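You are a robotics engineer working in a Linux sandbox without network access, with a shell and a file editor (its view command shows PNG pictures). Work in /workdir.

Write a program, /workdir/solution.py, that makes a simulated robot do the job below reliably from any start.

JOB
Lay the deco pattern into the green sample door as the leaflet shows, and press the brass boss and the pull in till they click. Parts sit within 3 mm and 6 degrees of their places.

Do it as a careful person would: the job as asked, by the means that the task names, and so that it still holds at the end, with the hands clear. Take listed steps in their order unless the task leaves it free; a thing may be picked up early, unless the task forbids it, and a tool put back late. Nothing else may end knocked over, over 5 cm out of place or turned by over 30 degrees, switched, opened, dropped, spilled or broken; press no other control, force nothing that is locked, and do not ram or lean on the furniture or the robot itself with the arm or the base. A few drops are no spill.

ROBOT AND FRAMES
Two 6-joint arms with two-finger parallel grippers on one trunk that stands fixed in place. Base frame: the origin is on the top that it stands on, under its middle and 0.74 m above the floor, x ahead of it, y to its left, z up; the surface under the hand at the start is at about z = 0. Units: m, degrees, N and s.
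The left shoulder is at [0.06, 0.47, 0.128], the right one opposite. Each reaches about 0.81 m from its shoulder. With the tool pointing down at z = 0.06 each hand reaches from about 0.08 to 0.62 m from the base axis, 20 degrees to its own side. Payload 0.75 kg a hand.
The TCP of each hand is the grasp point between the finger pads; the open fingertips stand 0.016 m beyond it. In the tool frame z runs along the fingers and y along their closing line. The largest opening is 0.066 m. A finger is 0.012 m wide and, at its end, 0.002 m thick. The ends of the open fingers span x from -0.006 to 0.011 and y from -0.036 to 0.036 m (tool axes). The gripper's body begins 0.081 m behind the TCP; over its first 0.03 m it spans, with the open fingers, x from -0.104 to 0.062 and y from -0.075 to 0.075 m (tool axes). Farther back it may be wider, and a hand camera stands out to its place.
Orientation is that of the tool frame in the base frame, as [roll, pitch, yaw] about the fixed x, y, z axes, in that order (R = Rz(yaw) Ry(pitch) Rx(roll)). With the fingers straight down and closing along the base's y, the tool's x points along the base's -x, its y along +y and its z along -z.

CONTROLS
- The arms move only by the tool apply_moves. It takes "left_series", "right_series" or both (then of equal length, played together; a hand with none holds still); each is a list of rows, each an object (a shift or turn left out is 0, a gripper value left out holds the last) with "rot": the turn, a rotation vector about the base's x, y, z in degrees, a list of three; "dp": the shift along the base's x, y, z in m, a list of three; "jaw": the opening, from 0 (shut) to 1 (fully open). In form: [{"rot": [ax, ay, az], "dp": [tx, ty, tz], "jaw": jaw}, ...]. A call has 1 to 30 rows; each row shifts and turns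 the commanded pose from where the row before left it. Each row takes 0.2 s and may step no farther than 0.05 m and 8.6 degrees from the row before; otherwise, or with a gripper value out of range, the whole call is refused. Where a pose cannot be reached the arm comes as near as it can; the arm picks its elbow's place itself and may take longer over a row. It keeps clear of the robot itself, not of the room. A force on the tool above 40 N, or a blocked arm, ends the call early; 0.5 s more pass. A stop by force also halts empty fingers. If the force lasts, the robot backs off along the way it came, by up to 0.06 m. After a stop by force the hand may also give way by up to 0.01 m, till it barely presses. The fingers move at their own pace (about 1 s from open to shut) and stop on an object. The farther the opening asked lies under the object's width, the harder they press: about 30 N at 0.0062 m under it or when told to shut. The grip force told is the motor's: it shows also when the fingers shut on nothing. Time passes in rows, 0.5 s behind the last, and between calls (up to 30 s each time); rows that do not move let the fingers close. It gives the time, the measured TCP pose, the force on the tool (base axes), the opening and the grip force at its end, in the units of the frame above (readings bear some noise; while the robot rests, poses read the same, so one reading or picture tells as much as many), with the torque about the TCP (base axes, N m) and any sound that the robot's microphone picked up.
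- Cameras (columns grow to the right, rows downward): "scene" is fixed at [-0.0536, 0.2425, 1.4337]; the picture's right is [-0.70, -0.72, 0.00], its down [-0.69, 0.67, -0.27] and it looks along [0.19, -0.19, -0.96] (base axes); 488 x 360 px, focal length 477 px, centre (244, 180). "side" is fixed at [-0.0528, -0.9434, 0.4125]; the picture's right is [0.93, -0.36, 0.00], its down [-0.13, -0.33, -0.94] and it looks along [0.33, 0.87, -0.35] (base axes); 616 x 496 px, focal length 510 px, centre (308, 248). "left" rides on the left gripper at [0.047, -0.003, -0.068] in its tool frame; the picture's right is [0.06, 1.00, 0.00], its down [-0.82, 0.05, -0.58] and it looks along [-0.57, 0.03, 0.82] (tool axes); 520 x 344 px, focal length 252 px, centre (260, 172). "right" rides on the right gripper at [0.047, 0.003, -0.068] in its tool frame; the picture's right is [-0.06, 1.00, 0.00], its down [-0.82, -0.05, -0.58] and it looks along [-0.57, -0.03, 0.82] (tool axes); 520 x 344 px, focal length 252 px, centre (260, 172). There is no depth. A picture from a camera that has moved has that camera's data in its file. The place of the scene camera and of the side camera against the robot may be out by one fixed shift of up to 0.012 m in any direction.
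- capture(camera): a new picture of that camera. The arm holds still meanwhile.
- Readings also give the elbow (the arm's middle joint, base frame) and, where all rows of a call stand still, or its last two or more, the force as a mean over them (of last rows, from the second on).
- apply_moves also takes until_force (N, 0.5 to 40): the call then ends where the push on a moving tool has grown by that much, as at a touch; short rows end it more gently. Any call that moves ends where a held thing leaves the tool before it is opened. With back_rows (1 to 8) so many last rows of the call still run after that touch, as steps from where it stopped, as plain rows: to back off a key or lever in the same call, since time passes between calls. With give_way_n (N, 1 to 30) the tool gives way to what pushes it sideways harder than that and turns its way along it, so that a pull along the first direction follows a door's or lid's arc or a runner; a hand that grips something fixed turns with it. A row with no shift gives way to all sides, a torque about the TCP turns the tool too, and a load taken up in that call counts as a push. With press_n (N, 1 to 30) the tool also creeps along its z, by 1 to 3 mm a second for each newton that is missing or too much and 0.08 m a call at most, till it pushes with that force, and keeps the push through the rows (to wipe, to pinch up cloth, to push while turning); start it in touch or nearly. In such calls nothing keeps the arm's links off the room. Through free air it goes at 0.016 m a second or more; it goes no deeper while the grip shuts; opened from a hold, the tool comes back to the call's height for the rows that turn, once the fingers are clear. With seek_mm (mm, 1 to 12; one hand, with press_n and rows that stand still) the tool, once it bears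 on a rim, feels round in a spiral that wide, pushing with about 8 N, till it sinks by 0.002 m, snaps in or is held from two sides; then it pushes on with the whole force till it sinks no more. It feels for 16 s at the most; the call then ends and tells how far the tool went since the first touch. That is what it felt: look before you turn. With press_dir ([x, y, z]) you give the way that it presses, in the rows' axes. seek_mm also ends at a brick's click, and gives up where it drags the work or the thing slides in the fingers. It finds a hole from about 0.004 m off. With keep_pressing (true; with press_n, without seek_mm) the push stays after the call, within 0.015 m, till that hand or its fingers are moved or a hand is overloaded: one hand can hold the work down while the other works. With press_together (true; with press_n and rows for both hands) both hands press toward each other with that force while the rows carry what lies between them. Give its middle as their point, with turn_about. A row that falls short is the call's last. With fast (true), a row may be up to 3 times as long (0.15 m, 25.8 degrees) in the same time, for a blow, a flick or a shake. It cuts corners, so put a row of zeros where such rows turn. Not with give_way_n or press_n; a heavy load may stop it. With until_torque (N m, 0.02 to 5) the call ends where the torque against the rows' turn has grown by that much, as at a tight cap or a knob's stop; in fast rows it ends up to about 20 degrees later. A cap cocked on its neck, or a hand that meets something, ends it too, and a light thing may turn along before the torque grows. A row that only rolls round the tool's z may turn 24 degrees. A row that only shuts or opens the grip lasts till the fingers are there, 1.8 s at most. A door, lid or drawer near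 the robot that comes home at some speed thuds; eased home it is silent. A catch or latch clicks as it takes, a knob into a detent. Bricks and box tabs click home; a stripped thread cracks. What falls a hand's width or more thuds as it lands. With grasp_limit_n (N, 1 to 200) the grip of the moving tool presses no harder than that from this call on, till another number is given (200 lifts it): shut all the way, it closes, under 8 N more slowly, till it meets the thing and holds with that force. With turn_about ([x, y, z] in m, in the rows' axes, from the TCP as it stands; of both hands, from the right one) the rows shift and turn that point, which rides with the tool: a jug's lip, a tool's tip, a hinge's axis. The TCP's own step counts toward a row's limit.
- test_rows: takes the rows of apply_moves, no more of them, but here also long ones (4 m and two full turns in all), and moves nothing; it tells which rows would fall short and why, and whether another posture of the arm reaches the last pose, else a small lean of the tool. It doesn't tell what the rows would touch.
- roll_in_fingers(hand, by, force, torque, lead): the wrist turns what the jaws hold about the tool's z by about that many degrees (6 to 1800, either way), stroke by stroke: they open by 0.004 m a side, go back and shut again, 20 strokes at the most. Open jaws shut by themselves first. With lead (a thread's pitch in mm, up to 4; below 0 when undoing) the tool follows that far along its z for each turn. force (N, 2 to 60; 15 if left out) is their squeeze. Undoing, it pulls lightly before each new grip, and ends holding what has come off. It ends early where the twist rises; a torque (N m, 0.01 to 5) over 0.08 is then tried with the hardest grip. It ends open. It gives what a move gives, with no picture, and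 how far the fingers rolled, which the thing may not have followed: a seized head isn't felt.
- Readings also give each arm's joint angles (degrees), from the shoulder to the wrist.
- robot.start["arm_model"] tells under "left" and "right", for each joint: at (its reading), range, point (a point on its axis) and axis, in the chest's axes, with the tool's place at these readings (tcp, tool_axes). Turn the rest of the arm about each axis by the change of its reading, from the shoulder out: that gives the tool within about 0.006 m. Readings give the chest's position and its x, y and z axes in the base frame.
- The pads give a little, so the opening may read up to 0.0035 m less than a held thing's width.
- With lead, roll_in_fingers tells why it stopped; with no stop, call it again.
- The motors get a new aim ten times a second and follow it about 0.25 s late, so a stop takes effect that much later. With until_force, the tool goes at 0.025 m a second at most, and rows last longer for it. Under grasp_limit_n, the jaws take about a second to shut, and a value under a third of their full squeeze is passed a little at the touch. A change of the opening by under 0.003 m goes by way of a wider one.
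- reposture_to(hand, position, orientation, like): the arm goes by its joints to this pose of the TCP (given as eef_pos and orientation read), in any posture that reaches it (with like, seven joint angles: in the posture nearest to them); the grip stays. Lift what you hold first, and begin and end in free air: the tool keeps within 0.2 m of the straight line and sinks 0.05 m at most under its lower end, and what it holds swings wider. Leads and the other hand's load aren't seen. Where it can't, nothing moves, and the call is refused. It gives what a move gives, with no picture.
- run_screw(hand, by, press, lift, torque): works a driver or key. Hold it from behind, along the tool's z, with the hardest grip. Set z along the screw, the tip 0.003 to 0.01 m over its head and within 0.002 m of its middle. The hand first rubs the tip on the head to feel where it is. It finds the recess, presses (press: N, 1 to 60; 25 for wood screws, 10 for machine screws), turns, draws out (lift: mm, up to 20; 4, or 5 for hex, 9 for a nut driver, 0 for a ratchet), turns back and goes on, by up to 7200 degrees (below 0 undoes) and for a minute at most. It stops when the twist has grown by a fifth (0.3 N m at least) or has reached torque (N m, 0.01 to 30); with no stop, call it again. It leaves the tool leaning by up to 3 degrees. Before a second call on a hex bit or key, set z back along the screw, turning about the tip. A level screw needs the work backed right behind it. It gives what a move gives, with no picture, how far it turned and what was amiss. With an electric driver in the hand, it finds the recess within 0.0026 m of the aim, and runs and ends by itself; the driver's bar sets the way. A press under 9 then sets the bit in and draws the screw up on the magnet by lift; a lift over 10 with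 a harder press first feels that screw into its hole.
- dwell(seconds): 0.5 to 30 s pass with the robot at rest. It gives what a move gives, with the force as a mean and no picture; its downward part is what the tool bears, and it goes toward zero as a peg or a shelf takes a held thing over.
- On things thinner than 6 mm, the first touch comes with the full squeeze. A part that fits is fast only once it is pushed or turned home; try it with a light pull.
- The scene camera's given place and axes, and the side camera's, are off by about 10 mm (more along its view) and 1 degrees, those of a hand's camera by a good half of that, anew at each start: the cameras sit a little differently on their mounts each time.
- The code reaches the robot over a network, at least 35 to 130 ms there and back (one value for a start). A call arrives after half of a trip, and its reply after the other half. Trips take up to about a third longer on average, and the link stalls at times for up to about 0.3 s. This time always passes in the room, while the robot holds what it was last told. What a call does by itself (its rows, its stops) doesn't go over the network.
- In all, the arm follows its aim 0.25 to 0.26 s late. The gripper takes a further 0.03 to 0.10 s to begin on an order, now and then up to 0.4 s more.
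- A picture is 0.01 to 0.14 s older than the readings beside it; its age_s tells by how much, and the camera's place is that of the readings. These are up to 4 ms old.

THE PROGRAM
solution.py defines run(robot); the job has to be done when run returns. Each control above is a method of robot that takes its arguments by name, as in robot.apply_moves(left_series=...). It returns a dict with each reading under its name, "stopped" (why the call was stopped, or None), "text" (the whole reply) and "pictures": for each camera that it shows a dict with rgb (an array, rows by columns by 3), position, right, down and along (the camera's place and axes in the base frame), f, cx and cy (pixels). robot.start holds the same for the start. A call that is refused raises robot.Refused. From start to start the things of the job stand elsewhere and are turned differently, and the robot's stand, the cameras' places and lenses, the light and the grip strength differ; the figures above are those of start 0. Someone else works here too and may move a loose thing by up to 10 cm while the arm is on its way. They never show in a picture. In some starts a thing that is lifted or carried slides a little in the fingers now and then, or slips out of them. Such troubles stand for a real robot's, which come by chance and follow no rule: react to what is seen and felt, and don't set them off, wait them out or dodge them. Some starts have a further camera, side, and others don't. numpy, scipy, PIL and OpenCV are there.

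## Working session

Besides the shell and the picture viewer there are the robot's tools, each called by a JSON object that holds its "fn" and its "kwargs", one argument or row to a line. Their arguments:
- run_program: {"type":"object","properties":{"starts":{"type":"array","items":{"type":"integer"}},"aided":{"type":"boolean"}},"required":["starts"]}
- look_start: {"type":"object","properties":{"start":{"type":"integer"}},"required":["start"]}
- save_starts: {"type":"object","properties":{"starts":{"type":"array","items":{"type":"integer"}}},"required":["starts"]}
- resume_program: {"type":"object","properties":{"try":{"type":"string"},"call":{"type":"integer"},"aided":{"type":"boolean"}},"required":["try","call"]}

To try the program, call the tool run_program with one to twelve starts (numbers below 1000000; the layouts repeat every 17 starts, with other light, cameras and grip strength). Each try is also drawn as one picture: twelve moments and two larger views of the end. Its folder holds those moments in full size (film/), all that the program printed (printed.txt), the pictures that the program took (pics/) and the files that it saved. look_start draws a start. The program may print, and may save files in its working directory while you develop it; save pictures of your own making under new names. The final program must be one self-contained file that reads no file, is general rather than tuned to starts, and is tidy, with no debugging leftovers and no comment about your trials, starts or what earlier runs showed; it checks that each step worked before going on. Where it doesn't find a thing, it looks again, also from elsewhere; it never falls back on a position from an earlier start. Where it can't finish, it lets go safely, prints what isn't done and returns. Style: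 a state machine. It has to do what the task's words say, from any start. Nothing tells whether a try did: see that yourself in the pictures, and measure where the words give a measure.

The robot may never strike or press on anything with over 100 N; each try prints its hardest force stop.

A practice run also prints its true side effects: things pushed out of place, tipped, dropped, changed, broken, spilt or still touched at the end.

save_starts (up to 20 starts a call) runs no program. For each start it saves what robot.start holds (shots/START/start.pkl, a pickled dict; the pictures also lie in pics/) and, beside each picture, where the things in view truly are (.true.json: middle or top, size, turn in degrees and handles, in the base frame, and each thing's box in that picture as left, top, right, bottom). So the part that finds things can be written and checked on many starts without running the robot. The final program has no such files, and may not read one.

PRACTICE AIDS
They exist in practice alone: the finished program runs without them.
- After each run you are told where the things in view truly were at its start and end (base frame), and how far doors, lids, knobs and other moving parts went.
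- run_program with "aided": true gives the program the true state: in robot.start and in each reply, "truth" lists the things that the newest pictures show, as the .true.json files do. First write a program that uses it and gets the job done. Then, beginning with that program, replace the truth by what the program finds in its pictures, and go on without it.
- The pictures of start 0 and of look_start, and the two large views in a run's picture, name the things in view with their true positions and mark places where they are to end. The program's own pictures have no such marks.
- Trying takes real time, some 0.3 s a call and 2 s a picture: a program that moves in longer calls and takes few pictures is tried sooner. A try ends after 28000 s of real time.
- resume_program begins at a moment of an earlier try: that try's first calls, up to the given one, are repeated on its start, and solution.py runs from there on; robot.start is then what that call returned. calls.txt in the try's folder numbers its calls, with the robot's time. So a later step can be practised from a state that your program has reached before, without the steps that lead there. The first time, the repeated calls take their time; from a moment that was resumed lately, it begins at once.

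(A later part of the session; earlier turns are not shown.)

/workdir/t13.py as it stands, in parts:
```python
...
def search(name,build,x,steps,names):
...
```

```bash
cd /workdir; python - <<'E'
import glob,re,numpy as np
from collections import Counter
C=Counter();S=[]
for f in sorted(glob.glob('runs/01[356]_*/notes.txt')):
    if '013_start35' in f:continue
    st=None;cur=[]
    for l in open(f):
        if l.startswith('====='):head=l
        if l.startswith('['):
            if cur:
                C[len(cur)]+=1
                if len(cur)>=5:S.append((f[5:-10],re.search(r'at \((.*?), \'',head).group(1),re.search('lean.*?sway \d+',head).group(0),cur))
            st=l[1:l.index(']')];cur=[]
        elif st in('grasp',) and 'loose q' in l:
            cur.append(np.array(re.search(r'tool-aim \[(.*?)\]',l).group(1).split(),float)[3:])
print(sorted(C.items()))
for a,b,c,cur in S:print(a,b,c,' | '.join('%.0f %.0f %.1f'%tuple(x) for x in cur[1:]))
E
```

```text
[(1, 10), (2, 3), (3, 407), (4, 28), (5, 9), (9, 10), (10, 3), (11, 2)]
013_start10 501, 82, 9 lean 0 sway 8 -1 -0 -6.8 | -1 2 3.4 | -1 1 2.6 | -1 -1 -1.2
013_start16 507, -108, 9 lean 0 sway 0 1 1 -8.0 | -0 -0 -4.2 | 0 2 2.7 | -2 1 1.0
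013_start17 533, 233, 9 lean -20 sway 0 1 1 -6.6 | 2 4 3.8 | 0 2 3.9 | -0 -0 1.0
013_start20 538, -378, 9 lean 0 sway 0 0 1 -4.9 | 2 2 3.4 | 2 0 2.6 | 0 -0 1.8
013_start29 479, 288, 9 lean 0 sway 0 2 -0 -5.3 | 2 2 4.0 | 1 0 2.8 | 1 1 2.7 | -0 1 -34.3 | -3 0 -27.8 | -1 -1 -10.3 | 2 0 1.0
013_start30 611, 290, 9 lean -10 sway 0 -0 1 -7.0 | 2 -2 2.5 | 0 -2 2.9 | -2 1 2.9 | 2 -3 -25.8 | -1 2 -26.3 | -3 2 -18.9 | 2 0 -0.2
013_start5 620, 300, 9 lean -10 sway 8 -1 2 -10.4 | 0 -1 -3.3 | -1 -1 -3.2 | -1 -0 -2.9 | 2 -2 -25.7 | 3 1 -22.1 | -1 -1 -3.5 | -2 -1 -3.8 | -2 2 -4.2 | -2 1 -5.9
013_start5 617, 301, 9 lean 10 sway 8 -1 -2 -11.4 | -1 3 5.3 | 1 -3 -10.9 | -0 -3 -6.0 | -0 6 -21.4 | 0 -2 -23.2 | -1 -1 -10.5 | 1 -1 -6.8 | 1 0 -1.0
015_start17 538, -372, 8 lean 0 sway 0 1 -0 -4.7 | 3 -1 3.3 | 1 -1 2.9 | -1 -1 2.7 | -1 -1 -32.6 | -3 2 -26.2 | -1 1 -15.9 | -0 -1 1.4
015_start17 471, -70, 14 lean -10 sway 0 1 0 -3.4 | -0 0 -2.7 | 2 -1 3.6 | 1 -1 3.1 | 0 -0 -25.2 | -1 2 -23.9 | 1 1 -11.7 | -1 -0 -7.1 | 1 -1 -0.6
015_start201 299, 44, 26 lean 10 sway 0 -0 0 -5.1 | -2 -1 3.3 | -2 -2 6.2 | 2 -1 4.1 | 1 -2 -37.4 | 1 4 -33.8 | 1 0 -6.4 | 0 1 -0.9
015_start204 193, 159, 8 lean 0 sway 0 1 0 -5.8 | 0 -1 2.3 | 1 -2 2.3 | 1 -1 2.4 | 1 0 -35.1 | -4 5 -33.0 | -1 -1 -3.4 | 0 -0 1.6
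015_start205 562, -221, 9 lean 0 sway 0 -3 -2 -8.8 | -0 0 2.3 | 1 3 2.5 | 0 2 0.4
015_start205 269, 67, 30 lean 0 sway 0 -2 2 -4.3 | -0 2 3.4 | -0 -0 3.1 | 2 -1 3.0 | -1 1 -33.7 | -0 -4 -28.2 | -1 0 -12.6 | -1 1 0.9
015_start206 361, 216, 9 lean 0 sway 0 -0 -0 -5.5 | 1 -3 2.5 | 0 -1 2.7 | 1 -0 2.8 | 2 -0 -34.0 | -4 3 -32.5 | 0 0 -5.6 | 0 0 0.3
015_start208 298, 41, 30 lean 0 sway 0 1 0 -16.3 | 0 2 4.6 | 0 0 2.4 | -0 -0 1.4
015_start30 531, -326, 9 lean 0 sway 0 1 1 -6.1 | 1 -2 4.0 | 1 -2 4.0 | -0 -1 3.4 | -2 0 -33.4 | -2 3 -25.6 | -0 1 -14.6 | 1 -1 -0.2
016_start305 507, -109, 9 lean 0 sway 0 -0 0 -8.8 | -1 -0 -6.8 | -2 1 -3.0 | 1 2 3.2 | 1 -0 -26.9 | 0 -1 -18.4 | 0 -1 -7.9 | 0 -1 -2.9 | 0 -0 -0.4
016_start306 535, 231, 9 lean -10 sway 0 -1 0 -5.3 | -0 0 -2.5 | -1 0 -2.6 | -0 0 0.4
016_start310 505, -83, 9 lean 0 sway 8 0 -0 -3.5 | -0 0 3.1 | 1 2 5.5 | 0 2 5.4 | 1 2 -33.5 | -1 -2 -26.0 | -4 -3 -20.8 | 2 3 2.3 | 0 -0 3.0 | 1 -0 3.1
016_start310 506, -87, 9 lean 0 sway 8 1 -0 -5.1 | 0 -3 3.0 | -0 0 4.0 | -0 -0 4.9 | -1 -4 -29.6 | -1 3 -26.4 | -0 5 -19.6 | -0 -1 -0.5
016_start310 498, -238, 9 lean 0 sway 0 -1 -0 -6.1 | -0 2 2.9 | 0 1 3.1 | 0 1 3.0 | 1 1 -32.4 | -1 -3 -22.9 | -0 -1 -16.4 | -1 0 -1.9
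016_start310 467, 372, 8 lean 0 sway 0 1 -0 -4.5 | 1 -2 3.9 | 0 -2 2.7 | -1 -0 0.3
016_start311 563, -259, 2 lean -80 sway 0 -1 0 -6.2 | 1 0 -6.0 | 2 1 -5.1 | 0 1 0.6<stdin>:12: SyntaxWarning: invalid escape sequence '\d'
```

```bash
cd /workdir; wc -l src/*.py; cat src/60_job.py
```

```text
   111 src/10_head.py
   383 src/20_shapes.py
   227 src/30_vision.py
    79 src/35_search.py
   213 src/36_parts.py
   148 src/40_kin.py
   138 src/50_hand.py
   276 src/55_room.py
   621 src/60_job.py
  2196 total

# -------------------------------------------------------------------------- the job

# Postures: waist angle, wrist radius and height, lean, roll.
PARKED = (25, 0.22, 0.33)
SURVEY = ([(waist, 0.28, 0.24, 35) for waist in (25, -2, -29, -56, -83, -110)]
          + [(-95, 0.3, 0.33, 15)] + [(waist, 0.36, 0.33, 15) for waist in (-78, -56, -34, -12, 10)])
TRAVEL_HEIGHT = 75 * MM  # of the fingertips
STAND_OFF = shift(10 * MM, 0, -80 * MM)  # from where a part is looked at before it is taken
PATIENCE = 25  # troubles after which the job is given up
ENTRY = 3 * MM  # how far above its seat a part is as it enters the pocket
HOVER = 9 * MM  # how far above that it waits while it is aimed
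EMPTY = 1.2 * MM  # fingers that shut farther than this hold nothing

# Joint angles from the waist to the tool. Each joint stops short of its command by its friction,
# so for fine moves all of them back off first and arrive from the same side.
SHOULDER = np.array([0, 1.0, 0, 0, 0, 0])  # lowers the hand
BACK_OFF = np.array([0.6, -2.5, -1.0, 1.0, 1.0, 1.5]) * DEG
LAG = np.array([0.2, 0, -0.2, 0, 0.25, 0.2]) * DEG
LIFT = -5 * DEG * SHOULDER
WIGGLE = np.array([0.5, 0, 0.35, 0, 0.7, 1.0]) * DEG


def door_views(waist, distance):
    """Postures for seeing a door at this bearing, as unlike each other as may be."""
    far = min(distance, 0.53)
    return [(waist + 3, far - 0.1, 0.2, 15), (waist - 12, far - 0.07, 0.2, 0, -60),
            (waist + 8, far, 0.17, 0, -140), (waist + 3, far - 0.02, 0.16, 0, 100),
            (waist + 15, 0.26, 0.35, 15), (waist - 8, 0.26, 0.35, 15), (waist - 25, 0.26, 0.35, 15)]


def locate_door(view, near, seated):
    """The door's pose from a view that is known only roughly, or None."""
    yaws = yaw_of(near) + np.arange(-12, 13, 2) * DEG
    guess = guess_door(view, near[:2, 3] - 0.3, near[:2, 3] + 0.3, yaws)
    if guess is None:
        return None
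    fit = fit_model(view, door_marks(apply(inv(guess), view.eye), seated), guess,
                    spread([2.5, 2.5, 2], [8, 8, 12]))
    return fit.frame if fit.quality > 0.72 and fit.count > 200 else None


def turned_like(kind, frame, wanted):
    """Of the poses in which a part looks the same, the one nearest to `wanted`."""
    turn = yaw_of(inv(frame) @ wanted)
    if kind.turns:
        turn = round(turn * kind.turns / (2 * np.pi)) * 2 * np.pi / kind.turns
    return frame @ flat_pose(0, 0, turn)


def misfit(kind, frame, seat):
    """How far the worst corner of a part lies beside its seat, and above it."""
    corners = np.insert(kind.outline, 2, 0, axis=1)
    offsets = apply(inv(seat) @ turned_like(kind, frame, seat), corners) - corners
    return norm(offsets[:, :2]).max(), offsets[:, 2].max()


def flaw(kind, frame, seat):
    """How badly a part seems to sit: up to 1, errors of sight can account for it."""
    beside, above = misfit(kind, frame, seat)
    return max(beside / (3.2 * MM), above / (2.4 * MM), tilt_of(inv(seat) @ frame) / (1.8 * DEG))


def see_laid(view, kind, seat, benefit):
    """Fit a part in its pocket: tipped on the rim, or flat, which has some benefit of the doubt."""
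    flat = fit_closely(view, kind, seat, spread(1.5, [1.5, 1.5, 2.5]))
    top = flat.frame @ shift(z=PART_HEIGHT)
    fits = [fit_part(view, kind, top @ turned_by(x, y) @ shift(z=-PART_HEIGHT),
                     spread([3, 3, 1.5], [1.5, 1.5, 2.5]), top) for x, y in circle(1, 6) * (10, 7)]
    tipped = [fit for fit in fits if tilt_of(inv(seat) @ fit.frame) > 5 * DEG]
    return max([flat] + tipped, key=lambda fit: fit.quality + benefit * (fit is flat))


def looks_seated(view, kind, seat):
    """Whether a view from afar leaves no doubt that a part lies in its seat."""
    fit = fit_closely(view, kind, seat, spread(1.5, [1.5, 1.5, 0.5]))
    beside, above = misfit(kind, fit.frame, seat)
    return fit.quality > 0.55 and fit.count > 40 and beside < 2 * MM and above < 3 * MM


def see_loose(view, part, doubt=1):
    """Fit a part that is about to be taken."""
    sigma = spread([0.5, 0.5, 1.5], 2) if lies_ready(part.frame) else doubt * spread(1.5, 2.2)
    fit = fit_closely(view, part.kind, part.frame, sigma, shift(*part.middle))
    return fit._replace(frame=turned_like(part.kind, fit.frame, part.frame))


def identify(view, *guesses):
    """The pose of a part that is seen from near by, whichever way its face is turned; or None."""
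    kind = guesses[0].kind
    fit = max((see_loose(view, guess, doubt=3) for guess in guesses), key=evidence)
    over = see_loose(view, Part(kind, fit.frame @ kind.flip), doubt=2)
    if evidence(over) > evidence(fit) + 4:
        fit = over
    return fit.frame if fit.quality > 0.55 else None


def displacement(points, before, after):
    return norm(apply(after, points) - apply(before, points)).max()


class Job:
    """The state machine. Each state is a method that returns the next one."""

    def __init__(self, robot):
        self.robot = robot
        self.hands = [Hand(robot, side) for side in ("left", "right")]
        self.room = Room(self.hands)
        self.planner = Planner(self.hands, self.room)
        self.door_guesses = self.guess_doors()
        self.plan = None
        self.giving = None  # while a part changes hands, the plan of the hand that has it
        self.door = None  # the door as the working hand has last seen it
        self.doubted = []  # pockets that need a closer look
        self.counts = Counter()

    def run(self):
        state = self.find_door
        while state:
            try:
                state = state()
            except (Stopped, self.robot.Refused) as trouble:
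                print(f"Trouble: {trouble}")
                state = self.recover if self.again("troubles", PATIENCE + 10) else None
        empty = [pocket.name for pocket in POCKETS if pocket not in self.room.seated]
        print("Not done: " + ", ".join(empty) if empty else "The pattern is complete.")

    def again(self, what, limit):
        """Count one more attempt at something, and tell whether it is within the limit."""
        self.counts[what] += 1
        return self.counts[what] <= limit

    # ---- moving about

    def park(self, but=None):
        for hand in self.hands:
            if hand is not but and not hand.parked:
                self.travel(hand, hand.posture(*PARKED), WIDEST)
                hand.parked = True

    def routes(self, hand, goal):
        """Ways to a pose, over the parts and round the pole and the leaflet, the safest first."""
        def raised(tool, height, radius=np.inf):
            return hand.drawn_in(shift(z=max(height - apply(tool, TIP)[2], 0)) @ tool, radius)

        def risk(route):
            tools = np.array([hand.calibration.true_tool(reading) for reading in hand.path(route)])
            points = at_poses(hand.base @ tools, np.vstack([BODY, load]))
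            nearness = np.maximum(25 * MM - self.room.fixture_gap(points).min(1), 0) / (5 * MM)
            return (nearness ** 2).sum() + 5 * np.isinf(hand.linkage.strain(tools, 1)).sum()

        swing = WIDEST / 2 if hand.held is None else self.plan.part.kind.radius + 15 * MM
        load = np.insert(circle(swing, 8), 2, 0, axis=1) + TIP
        start, end = raised(hand.tool, TRAVEL_HEIGHT), raised(goal, TRAVEL_HEIGHT)
        routes = [[start, raised(start, height, radius), raised(end, height, radius), end, goal]
                  for height, radius in product((TRAVEL_HEIGHT, 2 * TRAVEL_HEIGHT), (np.inf, 0.42, 0.32))]
        risks = [risk(route) + 3 * detour for detour, route in enumerate(routes)]
        return [routes[index] for index in np.argsort(risks) if risks[index] < min(risks) + 50]

    def travel(self, hand, goal, opening=None):
        hand.parked = False
        if apply(hand.tool, TIP)[2] < TRAVEL_HEIGHT - 15 * MM:
            hand.move(shift(z=TRAVEL_HEIGHT - apply(hand.tool, TIP)[2]) @ hand.tool, step=20 * MM)
        routes = self.routes(hand, goal)
        hand.move(*next((route for route in routes if hand.reaches(*route)), routes[0]), opening=opening)

    def can_reach(self, hand, tool, by_way_of):
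        """Whether the arm gets to this pose; if it doesn't, the pose isn't planned again."""
        if any(hand.reaches(*route, tool @ shift(z=4 * MM)) for route in self.routes(hand, by_way_of)[:2]):
            return True
        self.planner.shun(hand, tool, out_of_reach=True)
        return False

    def look_from(self, hand, tool):
        self.park(but=hand)
        self.travel(hand, tool, WIDEST if hand.held is None else None)
        return hand.look()

    # ---- seeing

    def guess_doors(self):
        """Rough places of the door: from the fixed cameras, and then from the hands'."""
        def views():
            for camera in ("scene", "side"):
                if camera in self.robot.start["pictures"]:
                    picture = self.robot.capture(camera=camera)["pictures"][camera]
                    yield View(picture, camera_pose(picture))
            for hand, waist in product(self.hands, (-45, -70)):
                yield self.look_from(hand, hand.posture(waist, 0.3, 0.35, 15))

        for view in views():
            door = guess_door(view, (0.05, -0.4), (0.6, 0.4), np.arange(-30, 31, 3) * DEG)
            if door is not None:
                yield door

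    def overlook(self, hand):
        """A view of the whole door from above, and the door's pose in it or None."""
        room = self.room
        view = self.look_from(hand, hand.posture(*door_views(*hand.bearing(room.door[:3, 3]))[0]))
        return view, locate_door(view, room.door, room.seated)

    def see_door(self, view, doubt=1):
        """Bring the door's pose up to date from a close view; tells whether it was seen."""
        marks = door_marks(apply(inv(self.door), view.eye), self.room.seated)
        fit = fit_model(view, marks, self.door, doubt * spread(0.7, 2.5), shift(*self.plan.hand.tool[:3, 3]))
        if fit.quality > 0.5:
            self.door = fit.frame
        return fit.quality > 0.5

    def see_held(self, view, doubt=1):
        """Bring the held part's pose up to date, allowing for its having slid in the fingers."""
        kind, hand = self.plan.part.kind, self.plan.hand
        guess, pivot = hand.tool @ hand.held, hand.tool @ shift(*TIP)
        fit = fit_part(view, kind, guess, spread([0.4, 0.7, 0.4], [0.5, 0.5, 0.7]), pivot)
        slid = fit_closely(view, kind, guess, spread([0.5, 6, 4], [5, 1, 4]), pivot)
        if slid.quality > fit.quality + 0.04 / doubt ** 2:
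            fit = slid
        if fit.quality > 0.45:
            hand.held = inv(hand.tool) @ fit.frame
        return fit.quality > 0.45

    def see_both(self, doubt=1):
        """The held part's pose, with the door's brought up to date."""
        hand = self.plan.hand
        view = hand.look()
        if hand.opening < EMPTY or not self.see_held(view, doubt):
            raise Stopped("the part isn't where it was in the fingers")
        frame = hand.tool @ hand.held
        if not self.see_door(view.without(self.plan.part.kind, frame), doubt):
            raise Stopped("the door isn't where it was")
        return frame

    def part_is_at(self, frame):
        self.plan = self.plan._replace(part=Part(self.plan.part.kind, frame))

    @property
    def fetch(self):
        return self.plan.part.frame @ self.plan.fetch

    @property
    def seat(self):
        return self.door @ inv(self.room.door) @ self.plan.goal

    # ---- fine moves

    def straddle(self):
        """Bring the open fingers round the part; tells whether it lies well between them."""
        hand = self.plan.hand
        for back in (30, 5, 0, 0, 0, 40, 20, 5, 0, 0, 0):
            hand.move(self.fetch @ shift(z=-back * MM), opening=self.plan.width + SPARE, step=20 * MM)
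            fit = see_loose(hand.look(), self.plan.part)
            if fit.quality < 0.55 or hand.fell_short:
                break
            self.part_is_at(fit.frame)
            off = (apply(hand.tool, TIP) - apply(self.fetch, TIP)) @ fit.frame[:3, :3]
            if norm(off[:2]) < 4 * MM and abs(off[2]) < 2.3 * MM:
                return True
        self.planner.shun(hand, self.fetch)
        hand.draw_back(70 * MM)
        return False

    def shut(self):
        """Shut the fingers; tells whether they hold something as thick as the part."""
        plan, hand = self.plan, self.plan.hand
        slack = to_twist(inv(self.fetch) @ hand.tool) * [0, 1, 0, 1, 0, 1]
        hand.grip(0)
        if not 0.3 * plan.width < hand.opening < plan.width + 4 * MM:
            self.planner.shun(hand, self.fetch)
            hand.grip(max(hand.opening, plan.width) + SPARE)
            hand.draw_back(70 * MM)
            return False
        hand.held, hand.clicked = inv(plan.hold @ from_twist(slack)), False
        return True

    def correction(self, frame):
        """For a held part: the joint angles that bring it to the pocket's mouth, how far off it
        would be if the shoulder alone lowered it, that angle, and the shoulder's lever."""
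        hand, kind = self.plan.hand, self.plan.part.kind
        mouth = turned_like(kind, self.seat, frame) @ shift(z=ENTRY)
        tool = inv(hand.base) @ hand.tool
        slopes = np.transpose([
            to_twist(inv(tool @ hand.held) @ hand.linkage.turned(tool, 1e-4 * axis) @ hand.held) / 1e-4
            for axis in np.eye(6)])
        wanted = to_twist(inv(frame) @ mouth)
        weights = 1 / np.r_[1 * DEG, 1 * DEG, 0.2 * MM / kind.radius, 0.2 * MM, 0.2 * MM, 0.2 * MM]
        angles = np.linalg.lstsq(np.vstack([weights[:, None] * slopes, np.diag(1 - SHOULDER) / (2 * DEG)]),
                                 np.r_[weights * wanted, np.zeros(6)], rcond=None)[0]
        drop = wanted[5] / slopes[5, 1]
        left = wanted - drop * slopes[:, 1]
        return angles, norm(left[3:5]) + abs(left[2]) * kind.radius, drop, -slopes[5, 1]

    def creep(self, angles):
        """Turn the joints by these angles, lifting first and arriving from the usual side."""
        self.plan.hand.turn_joints(SHOULDER * (min(angles[1], 0) + BACK_OFF[1]), angles + BACK_OFF,
                                   angles + BACK_OFF, angles + BACK_OFF / 3, angles)

    def aim(self, frame):
        """Bring a held part to hover over its pocket; gives the joint angles that lower it in, or None."""
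        for done in range(12):
            angles, off, drop, lever = self.correction(frame)
            high = drop * lever > HOVER + 6 * MM
            if high and done > 1:  # something is in the way
                break
            if done and not high and drop * lever > 3 * MM and off < min(0.5 + 0.3 * done, 2.3) * MM:
                return SHOULDER * (drop + (ENTRY + 3 * MM) / lever)
            self.creep((1 if high or off > 3 * MM else 0.6) * (angles - SHOULDER * HOVER / lever))
            frame = self.see_both()
        return None

    def rub(self, angles):
        """Slide the part on the pocket's rim by these joint angles, and wiggle it there."""
        turns = np.linspace(0, 2.5, 21)[:, None] * 2 * np.pi * [1, 0, 1, 0, 1, 1.6]
        sizes = WIGGLE * np.interp(range(21), (0, 6, 12, 20), (0.4, 1, 1, 0.4))[:, None]
        circling = sizes * np.sin(turns + np.pi / 2 * np.array([0, 0, 1, 0, 1, 0]))
        self.plan.hand.turn_joints(*(angles + LAG + circling), angles + LAG)

    def is_home(self, frame, slack):
        kind = self.plan.part.kind
        beside, above = misfit(kind, frame, self.seat)
        return kind.clicks and self.plan.hand.clicked or beside < 3.5 * MM and above < slack

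    # ---- states: getting to know the room

    def find_door(self):
        self.park()
        self.room.door = next(self.door_guesses, None)
        if self.room.door is None:
            print("The door wasn't found.")
            return self.finish
        return self.calibrate

    def calibrate(self):
        """Learn each arm's errors from views of the door, and agree on where the door is."""
        doors = []
        for hand in self.hands:
            door, pictures = self.room.door, []
            hand.calibration.sightings.clear()
            for posture in door_views(*hand.bearing(door[:3, 3])):
                view = self.look_from(hand, hand.posture(*posture))
                pictures.append(view.picture)
                if len(pictures) % 3 == 1:
                    hand.find_mount(pictures)
                seen = locate_door(view, door, {})
                if seen is not None:
                    door = hand.calibration.learn(hand.reading, inv(view.frame) @ seen, door)
            if len(hand.calibration.sightings) < 3:
                return self.find_door
            doors.append(door)
        self.room.door = levelled(np.mean(doors, axis=0))
        for hand, door in zip(self.hands, doors):
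            hand.base = self.room.door @ inv(door)
        return self.survey

    def survey(self):
        """Look over the whole table, each time from other angles."""
        room = self.room
        lost = room.missing() if self.counts["surveys"] else []
        offset = 8 * (self.counts["surveys"] % 3)
        views = [self.look_from(hand, hand.posture(waist + offset, *others))
                 for hand in self.hands[::-1] for waist, *others in SURVEY]
        self.counts["surveys"] += 1
        if room.leaflet is None:
            room.leaflet = find_leaflet(views, room.door)
        room.sightings = [part for view in views for part in find_parts(view, room)]
        for kind, view in product(lost, views):
            room.sightings += find_fallen(view, room, kind)
        return self.choose

    # ---- states: fetching a part

    def choose(self):
        """Take the steps in their order; a fallen part comes first, as it may be in the way."""
        room = self.room
        if max(self.counts["troubles"], self.counts["looks"]) > PATIENCE:
            return self.finish
        for number, step in enumerate(STEPS):
            pockets = [pocket for pocket in step if pocket not in room.seated and self.counts[pocket] < 5]
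            if not pockets or not self.again(("plans", number), 25 + 10 * len(step)):
                continue
            lost = step[0].kind in room.missing()
            if lost and self.again(("searches", number), 3) and self.counts["surveys"] < 6:
                return self.survey
            parts = [part for part in room.loose() if part.kind is step[0].kind]
            fallen = [part for part in parts if not lies_ready(part.frame) and room.tries(part) < 4]
            if parts:
                self.plan = self.planner.best(pockets, fallen or parts)
                return self.approach
        return self.inspect

    def approach(self):
        """Look at the part from above; plan anew if it doesn't lie as was thought."""
        room, hand, part = self.room, self.plan.hand, self.plan.part
        self.park(but=hand)
        possible = np.isfinite(self.plan.cost)
        if possible and not self.can_reach(hand, self.fetch, self.fetch @ STAND_OFF):
            return self.choose
        room.tried.append(part)
        if not possible:
            return self.look_around
        view = self.look_from(hand, self.fetch @ STAND_OFF)
        found = find_parts(view, room)
        room.sightings += found
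        room.forget(part)
        if lies_ready(part.frame):
            guesses = [next((other for other in found if overlap(part, other)), part)]
        else:
            guesses = [part] + find_fallen(view, room, part.kind, part.middle)[:1]
        kind = guesses[0].kind
        frame = identify(view, *(Part(kind, turned_like(kind, guess.frame, part.frame)) for guess in guesses))
        if frame is None:
            room.refuted.append(part)
            return self.look_around
        room.sightings.append(Part(kind, levelled(frame) if lies_ready(frame) else frame))
        if kind is not part.kind or displacement(kind.corners, part.frame, frame) > 15 * MM:
            return self.choose
        self.part_is_at(frame)
        return self.grasp

    def look_around(self):
        """The part isn't as it was thought to be: look for it round about, lying in any way."""
        room, part = self.room, self.plan.part
        print(f"Looking for the {part.kind.name}.")
        room.forget(part)
        self.counts["looks"] += 1
        for distance, yaw in ((0.12, 0), (0.16, 70), (0.2, -70)):
            yaw += 25 * (self.counts["looks"] % 3 - 1)
            view = self.look_from(*self.planner.viewpoint(self.hands, part.middle * [1, 1, 0], distance, yaw))
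            room.sightings += find_parts(view, room)
            room.sightings += find_fallen(view, room, part.kind)
        return self.choose

    def grasp(self):
        if not (self.straddle() and self.shut()):
            return self.look_around
        self.counts["grasps"] += 1
        self.room.forget(self.plan.part)
        return self.carry

    def carry(self):
        plan, hand = self.plan, self.plan.hand
        self.park(but=hand)
        if plan.goal is None:
            return self.offer
        self.travel(hand, shift(z=35 * MM) @ plan.goal @ inv(hand.held))
        self.door = self.room.door
        return self.set_down if plan.relayed else self.insert

    # ---- states: turning a part face up

    def offer(self):
        """Hold the part out in the air, with its face toward the other hand."""
        hand, plan = self.plan.hand, self.planner.take_over(self.plan)
        if not np.isfinite(plan.cost) or not self.again(("offers", self.counts["grasps"]), 8):
            return self.put_back
        tool = plan.part.frame @ inv(hand.held)
        if not self.can_reach(hand, tool, tool):
            return self.offer
        self.travel(hand, tool)
        self.see_held(hand.look(), doubt=2)
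        self.giving, self.plan = self.plan, plan
        self.part_is_at(hand.tool @ hand.held)
        return self.take

    def take(self):
        """Take the part out of the other hand."""
        hand, giver, part = self.plan.hand, self.giving.hand, self.plan.part
        if self.can_reach(hand, self.fetch, self.fetch @ STAND_OFF):
            self.travel(hand, self.fetch @ STAND_OFF, WIDEST)
            frame = identify(hand.look(), part)
            if frame is None:
                self.planner.shun(hand, self.fetch)
            elif frame[:3, 2] @ part.frame[:3, 2] < 0:  # its plain side shows
                giver.held = giver.held @ part.kind.flip
            else:
                self.part_is_at(frame)
                if self.straddle() and self.shut():
                    self.giving = None
                    self.part_is_at(self.plan.goal)
                    giver.let_go(SPARE)
                    giver.draw_back(70 * MM)
                    return self.carry
        self.plan, self.giving = self.giving, None
        return self.carry

    def put_back(self):
        self.counts[self.plan.pocket] += 1
        self.plan = self.plan._replace(goal=self.planner.put_aside(self.plan), relayed=True)
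        return self.carry

    def set_down(self):
        hand, goal = self.plan.hand, self.plan.goal
        self.see_held(hand.look(), doubt=2)
        hand.move(shift(z=20 * MM) @ goal @ inv(hand.held))
        hand.move(shift(z=-2 * MM) @ goal @ inv(hand.held), step=10 * MM)
        self.room.sightings.append(Part(self.plan.part.kind, goal))
        hand.let_go(SPARE)
        hand.turn_joints(LIFT)
        return self.choose

    # ---- states: laying a part in

    def insert(self):
        """Aim the part from just above its pocket, and lower it by the shoulder alone."""
        hand, kind = self.plan.hand, self.plan.part.kind
        frame = self.see_both(doubt=2)
        for _ in range(5):
            lowering = self.aim(frame)
            if lowering is None:
                break
            hand.turn_joints(lowering / 2, lowering)
            frame = self.see_both()
            for slack in (1 * MM, 1.7 * MM):
                if not self.is_home(frame, slack) and misfit(kind, frame, self.seat)[0] < 4.5 * MM:
                    self.rub(self.correction(frame)[0])
                    frame = self.see_both()
            if self.is_home(frame, 2.4 * MM):
                return self.press if kind.clicks else self.release
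            self.creep(-lowering)
            frame = self.see_both()
        self.planner.shun(hand, self.plan.goal @ self.plan.hold)
        return self.put_back

    def press(self):
        """Press the part home; if the fingers slide down it, take it higher up."""
        hand = self.plan.hand
        for force in (10, 16, 20, 24):
            if not hand.clicked and force > 16:
                hand.grip(hand.opening + SPARE)
                hand.turn_joints(LIFT)
                hand.move(shift(z=2 * MM) @ self.seat @ self.plan.hold, step=10 * MM)
                hand.grip(0)
            if not hand.clicked:
                hand.play(rest(8), press_n=force, press_dir=[0, 0, -1])
        return self.release

    def release(self):
        """Open the fingers as wide as the neighbours allow, and lift them the way they came."""
        hand, pocket = self.plan.hand, self.plan.pocket
        self.room.seated[pocket] = pocket.seat @ shift(z=-0.5 * MM)
        hand.let_go((14 if pocket.kind in (RING, TEAL, CREAM) else 26) * MM)
        hand.turn_joints(LIFT / 2, LIFT * 1.3)
        return self.check

    def check(self):
        """Look from close above whether the part lies in its pocket, and in doubt from the side."""
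        hand, kind, pocket = self.plan.hand, self.plan.part.kind, self.plan.pocket
        hand.move(self.seat @ self.plan.hold @ shift(z=-45 * MM), opening=WIDEST)
        for aslant in (False, True):
            if aslant:
                top, yaw = apply(self.seat, PART_HEIGHT * UP), yaw_of(hand.tool @ pose(DOWN))
                self.travel(*self.planner.viewpoint([hand], top, 0.08, yaw / DEG, lean=-10))
            view = hand.look()
            self.see_door(view.without(kind, self.seat))
            fit = see_laid(view, kind, self.seat, 0.04 if aslant else 0.01)
            limit = 1 + 0.25 * self.counts["misses", pocket] if aslant else 0.7
            sits_well = fit.quality > 0.5 and flaw(kind, fit.frame, self.seat) < limit
            if hand.clicked if kind.clicks else sits_well:
                print(f"The {pocket.name} is in.")
                return self.choose
        print(f"The {pocket.name} isn't in yet.")
        self.counts["misses", pocket] += 1
        del self.room.seated[pocket]
        self.room.sightings.append(Part(kind, see_loose(view, Part(kind, fit.frame), doubt=4).frame))
        return self.choose

    # ---- states: trouble, and the end

    def recover(self):
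        """Find out whether the hand still has its part, and go on from there."""
        if self.giving:
            self.plan.hand.let_go(SPARE)
            self.plan.hand.draw_back(70 * MM)
            self.plan, self.giving = self.giving, None
        if self.plan is None or self.plan.hand.held is None:
            return self.choose if self.counts["surveys"] else self.find_door
        hand, kind = self.plan.hand, self.plan.part.kind
        hand.play(rest(2))
        if hand.opening < EMPTY:
            print(f"The {kind.name} has slipped out.")
            self.part_is_at(hand.tool @ hand.held)
            hand.held = None
            return self.look_around
        if kind.clicks and hand.clicked and not self.plan.relayed:
            return self.release
        retry = self.again(("carries", self.counts["grasps"]), 2) and self.counts["troubles"] <= PATIENCE
        return self.follow_door if retry else self.put_back

    def follow_door(self):
        """Allow for the door's having been moved."""
        room = self.room
        door = None if self.plan.relayed else self.overlook(self.plan.hand)[1]
        if door is not None and displacement(DOOR_SLAB.rim.points, room.door, levelled(door)) > 10 * MM:
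            self.door = levelled(door)
            self.plan, room.door = self.plan._replace(goal=self.seat), self.door
        return self.carry

    def inspect(self):
        """Look over the door for parts that may have been knocked out of their pockets."""
        room = self.room
        if not self.doubted and self.again("inspections", 1):
            self.doubted = [pocket for pocket in room.seated if not pocket.kind.clicks]
            for hand in self.hands:
                view, door = self.overlook(hand)
                if door is not None:
                    self.doubted = [pocket for pocket in self.doubted
                                    if not looks_seated(view, pocket.kind, door @ room.seated[pocket])]
        if not self.doubted:
            return self.finish
        pocket = self.doubted.pop()
        self.plan = self.planner.direct(Part(pocket.kind, room.door @ pocket.seat), pocket)
        self.park(but=self.plan.hand)
        self.travel(self.plan.hand, self.plan.goal @ self.plan.hold @ STAND_OFF, WIDEST)
        self.door = room.door
        return self.check

    def finish(self):
        self.park()


def run(robot):
    Job(robot).run()
```

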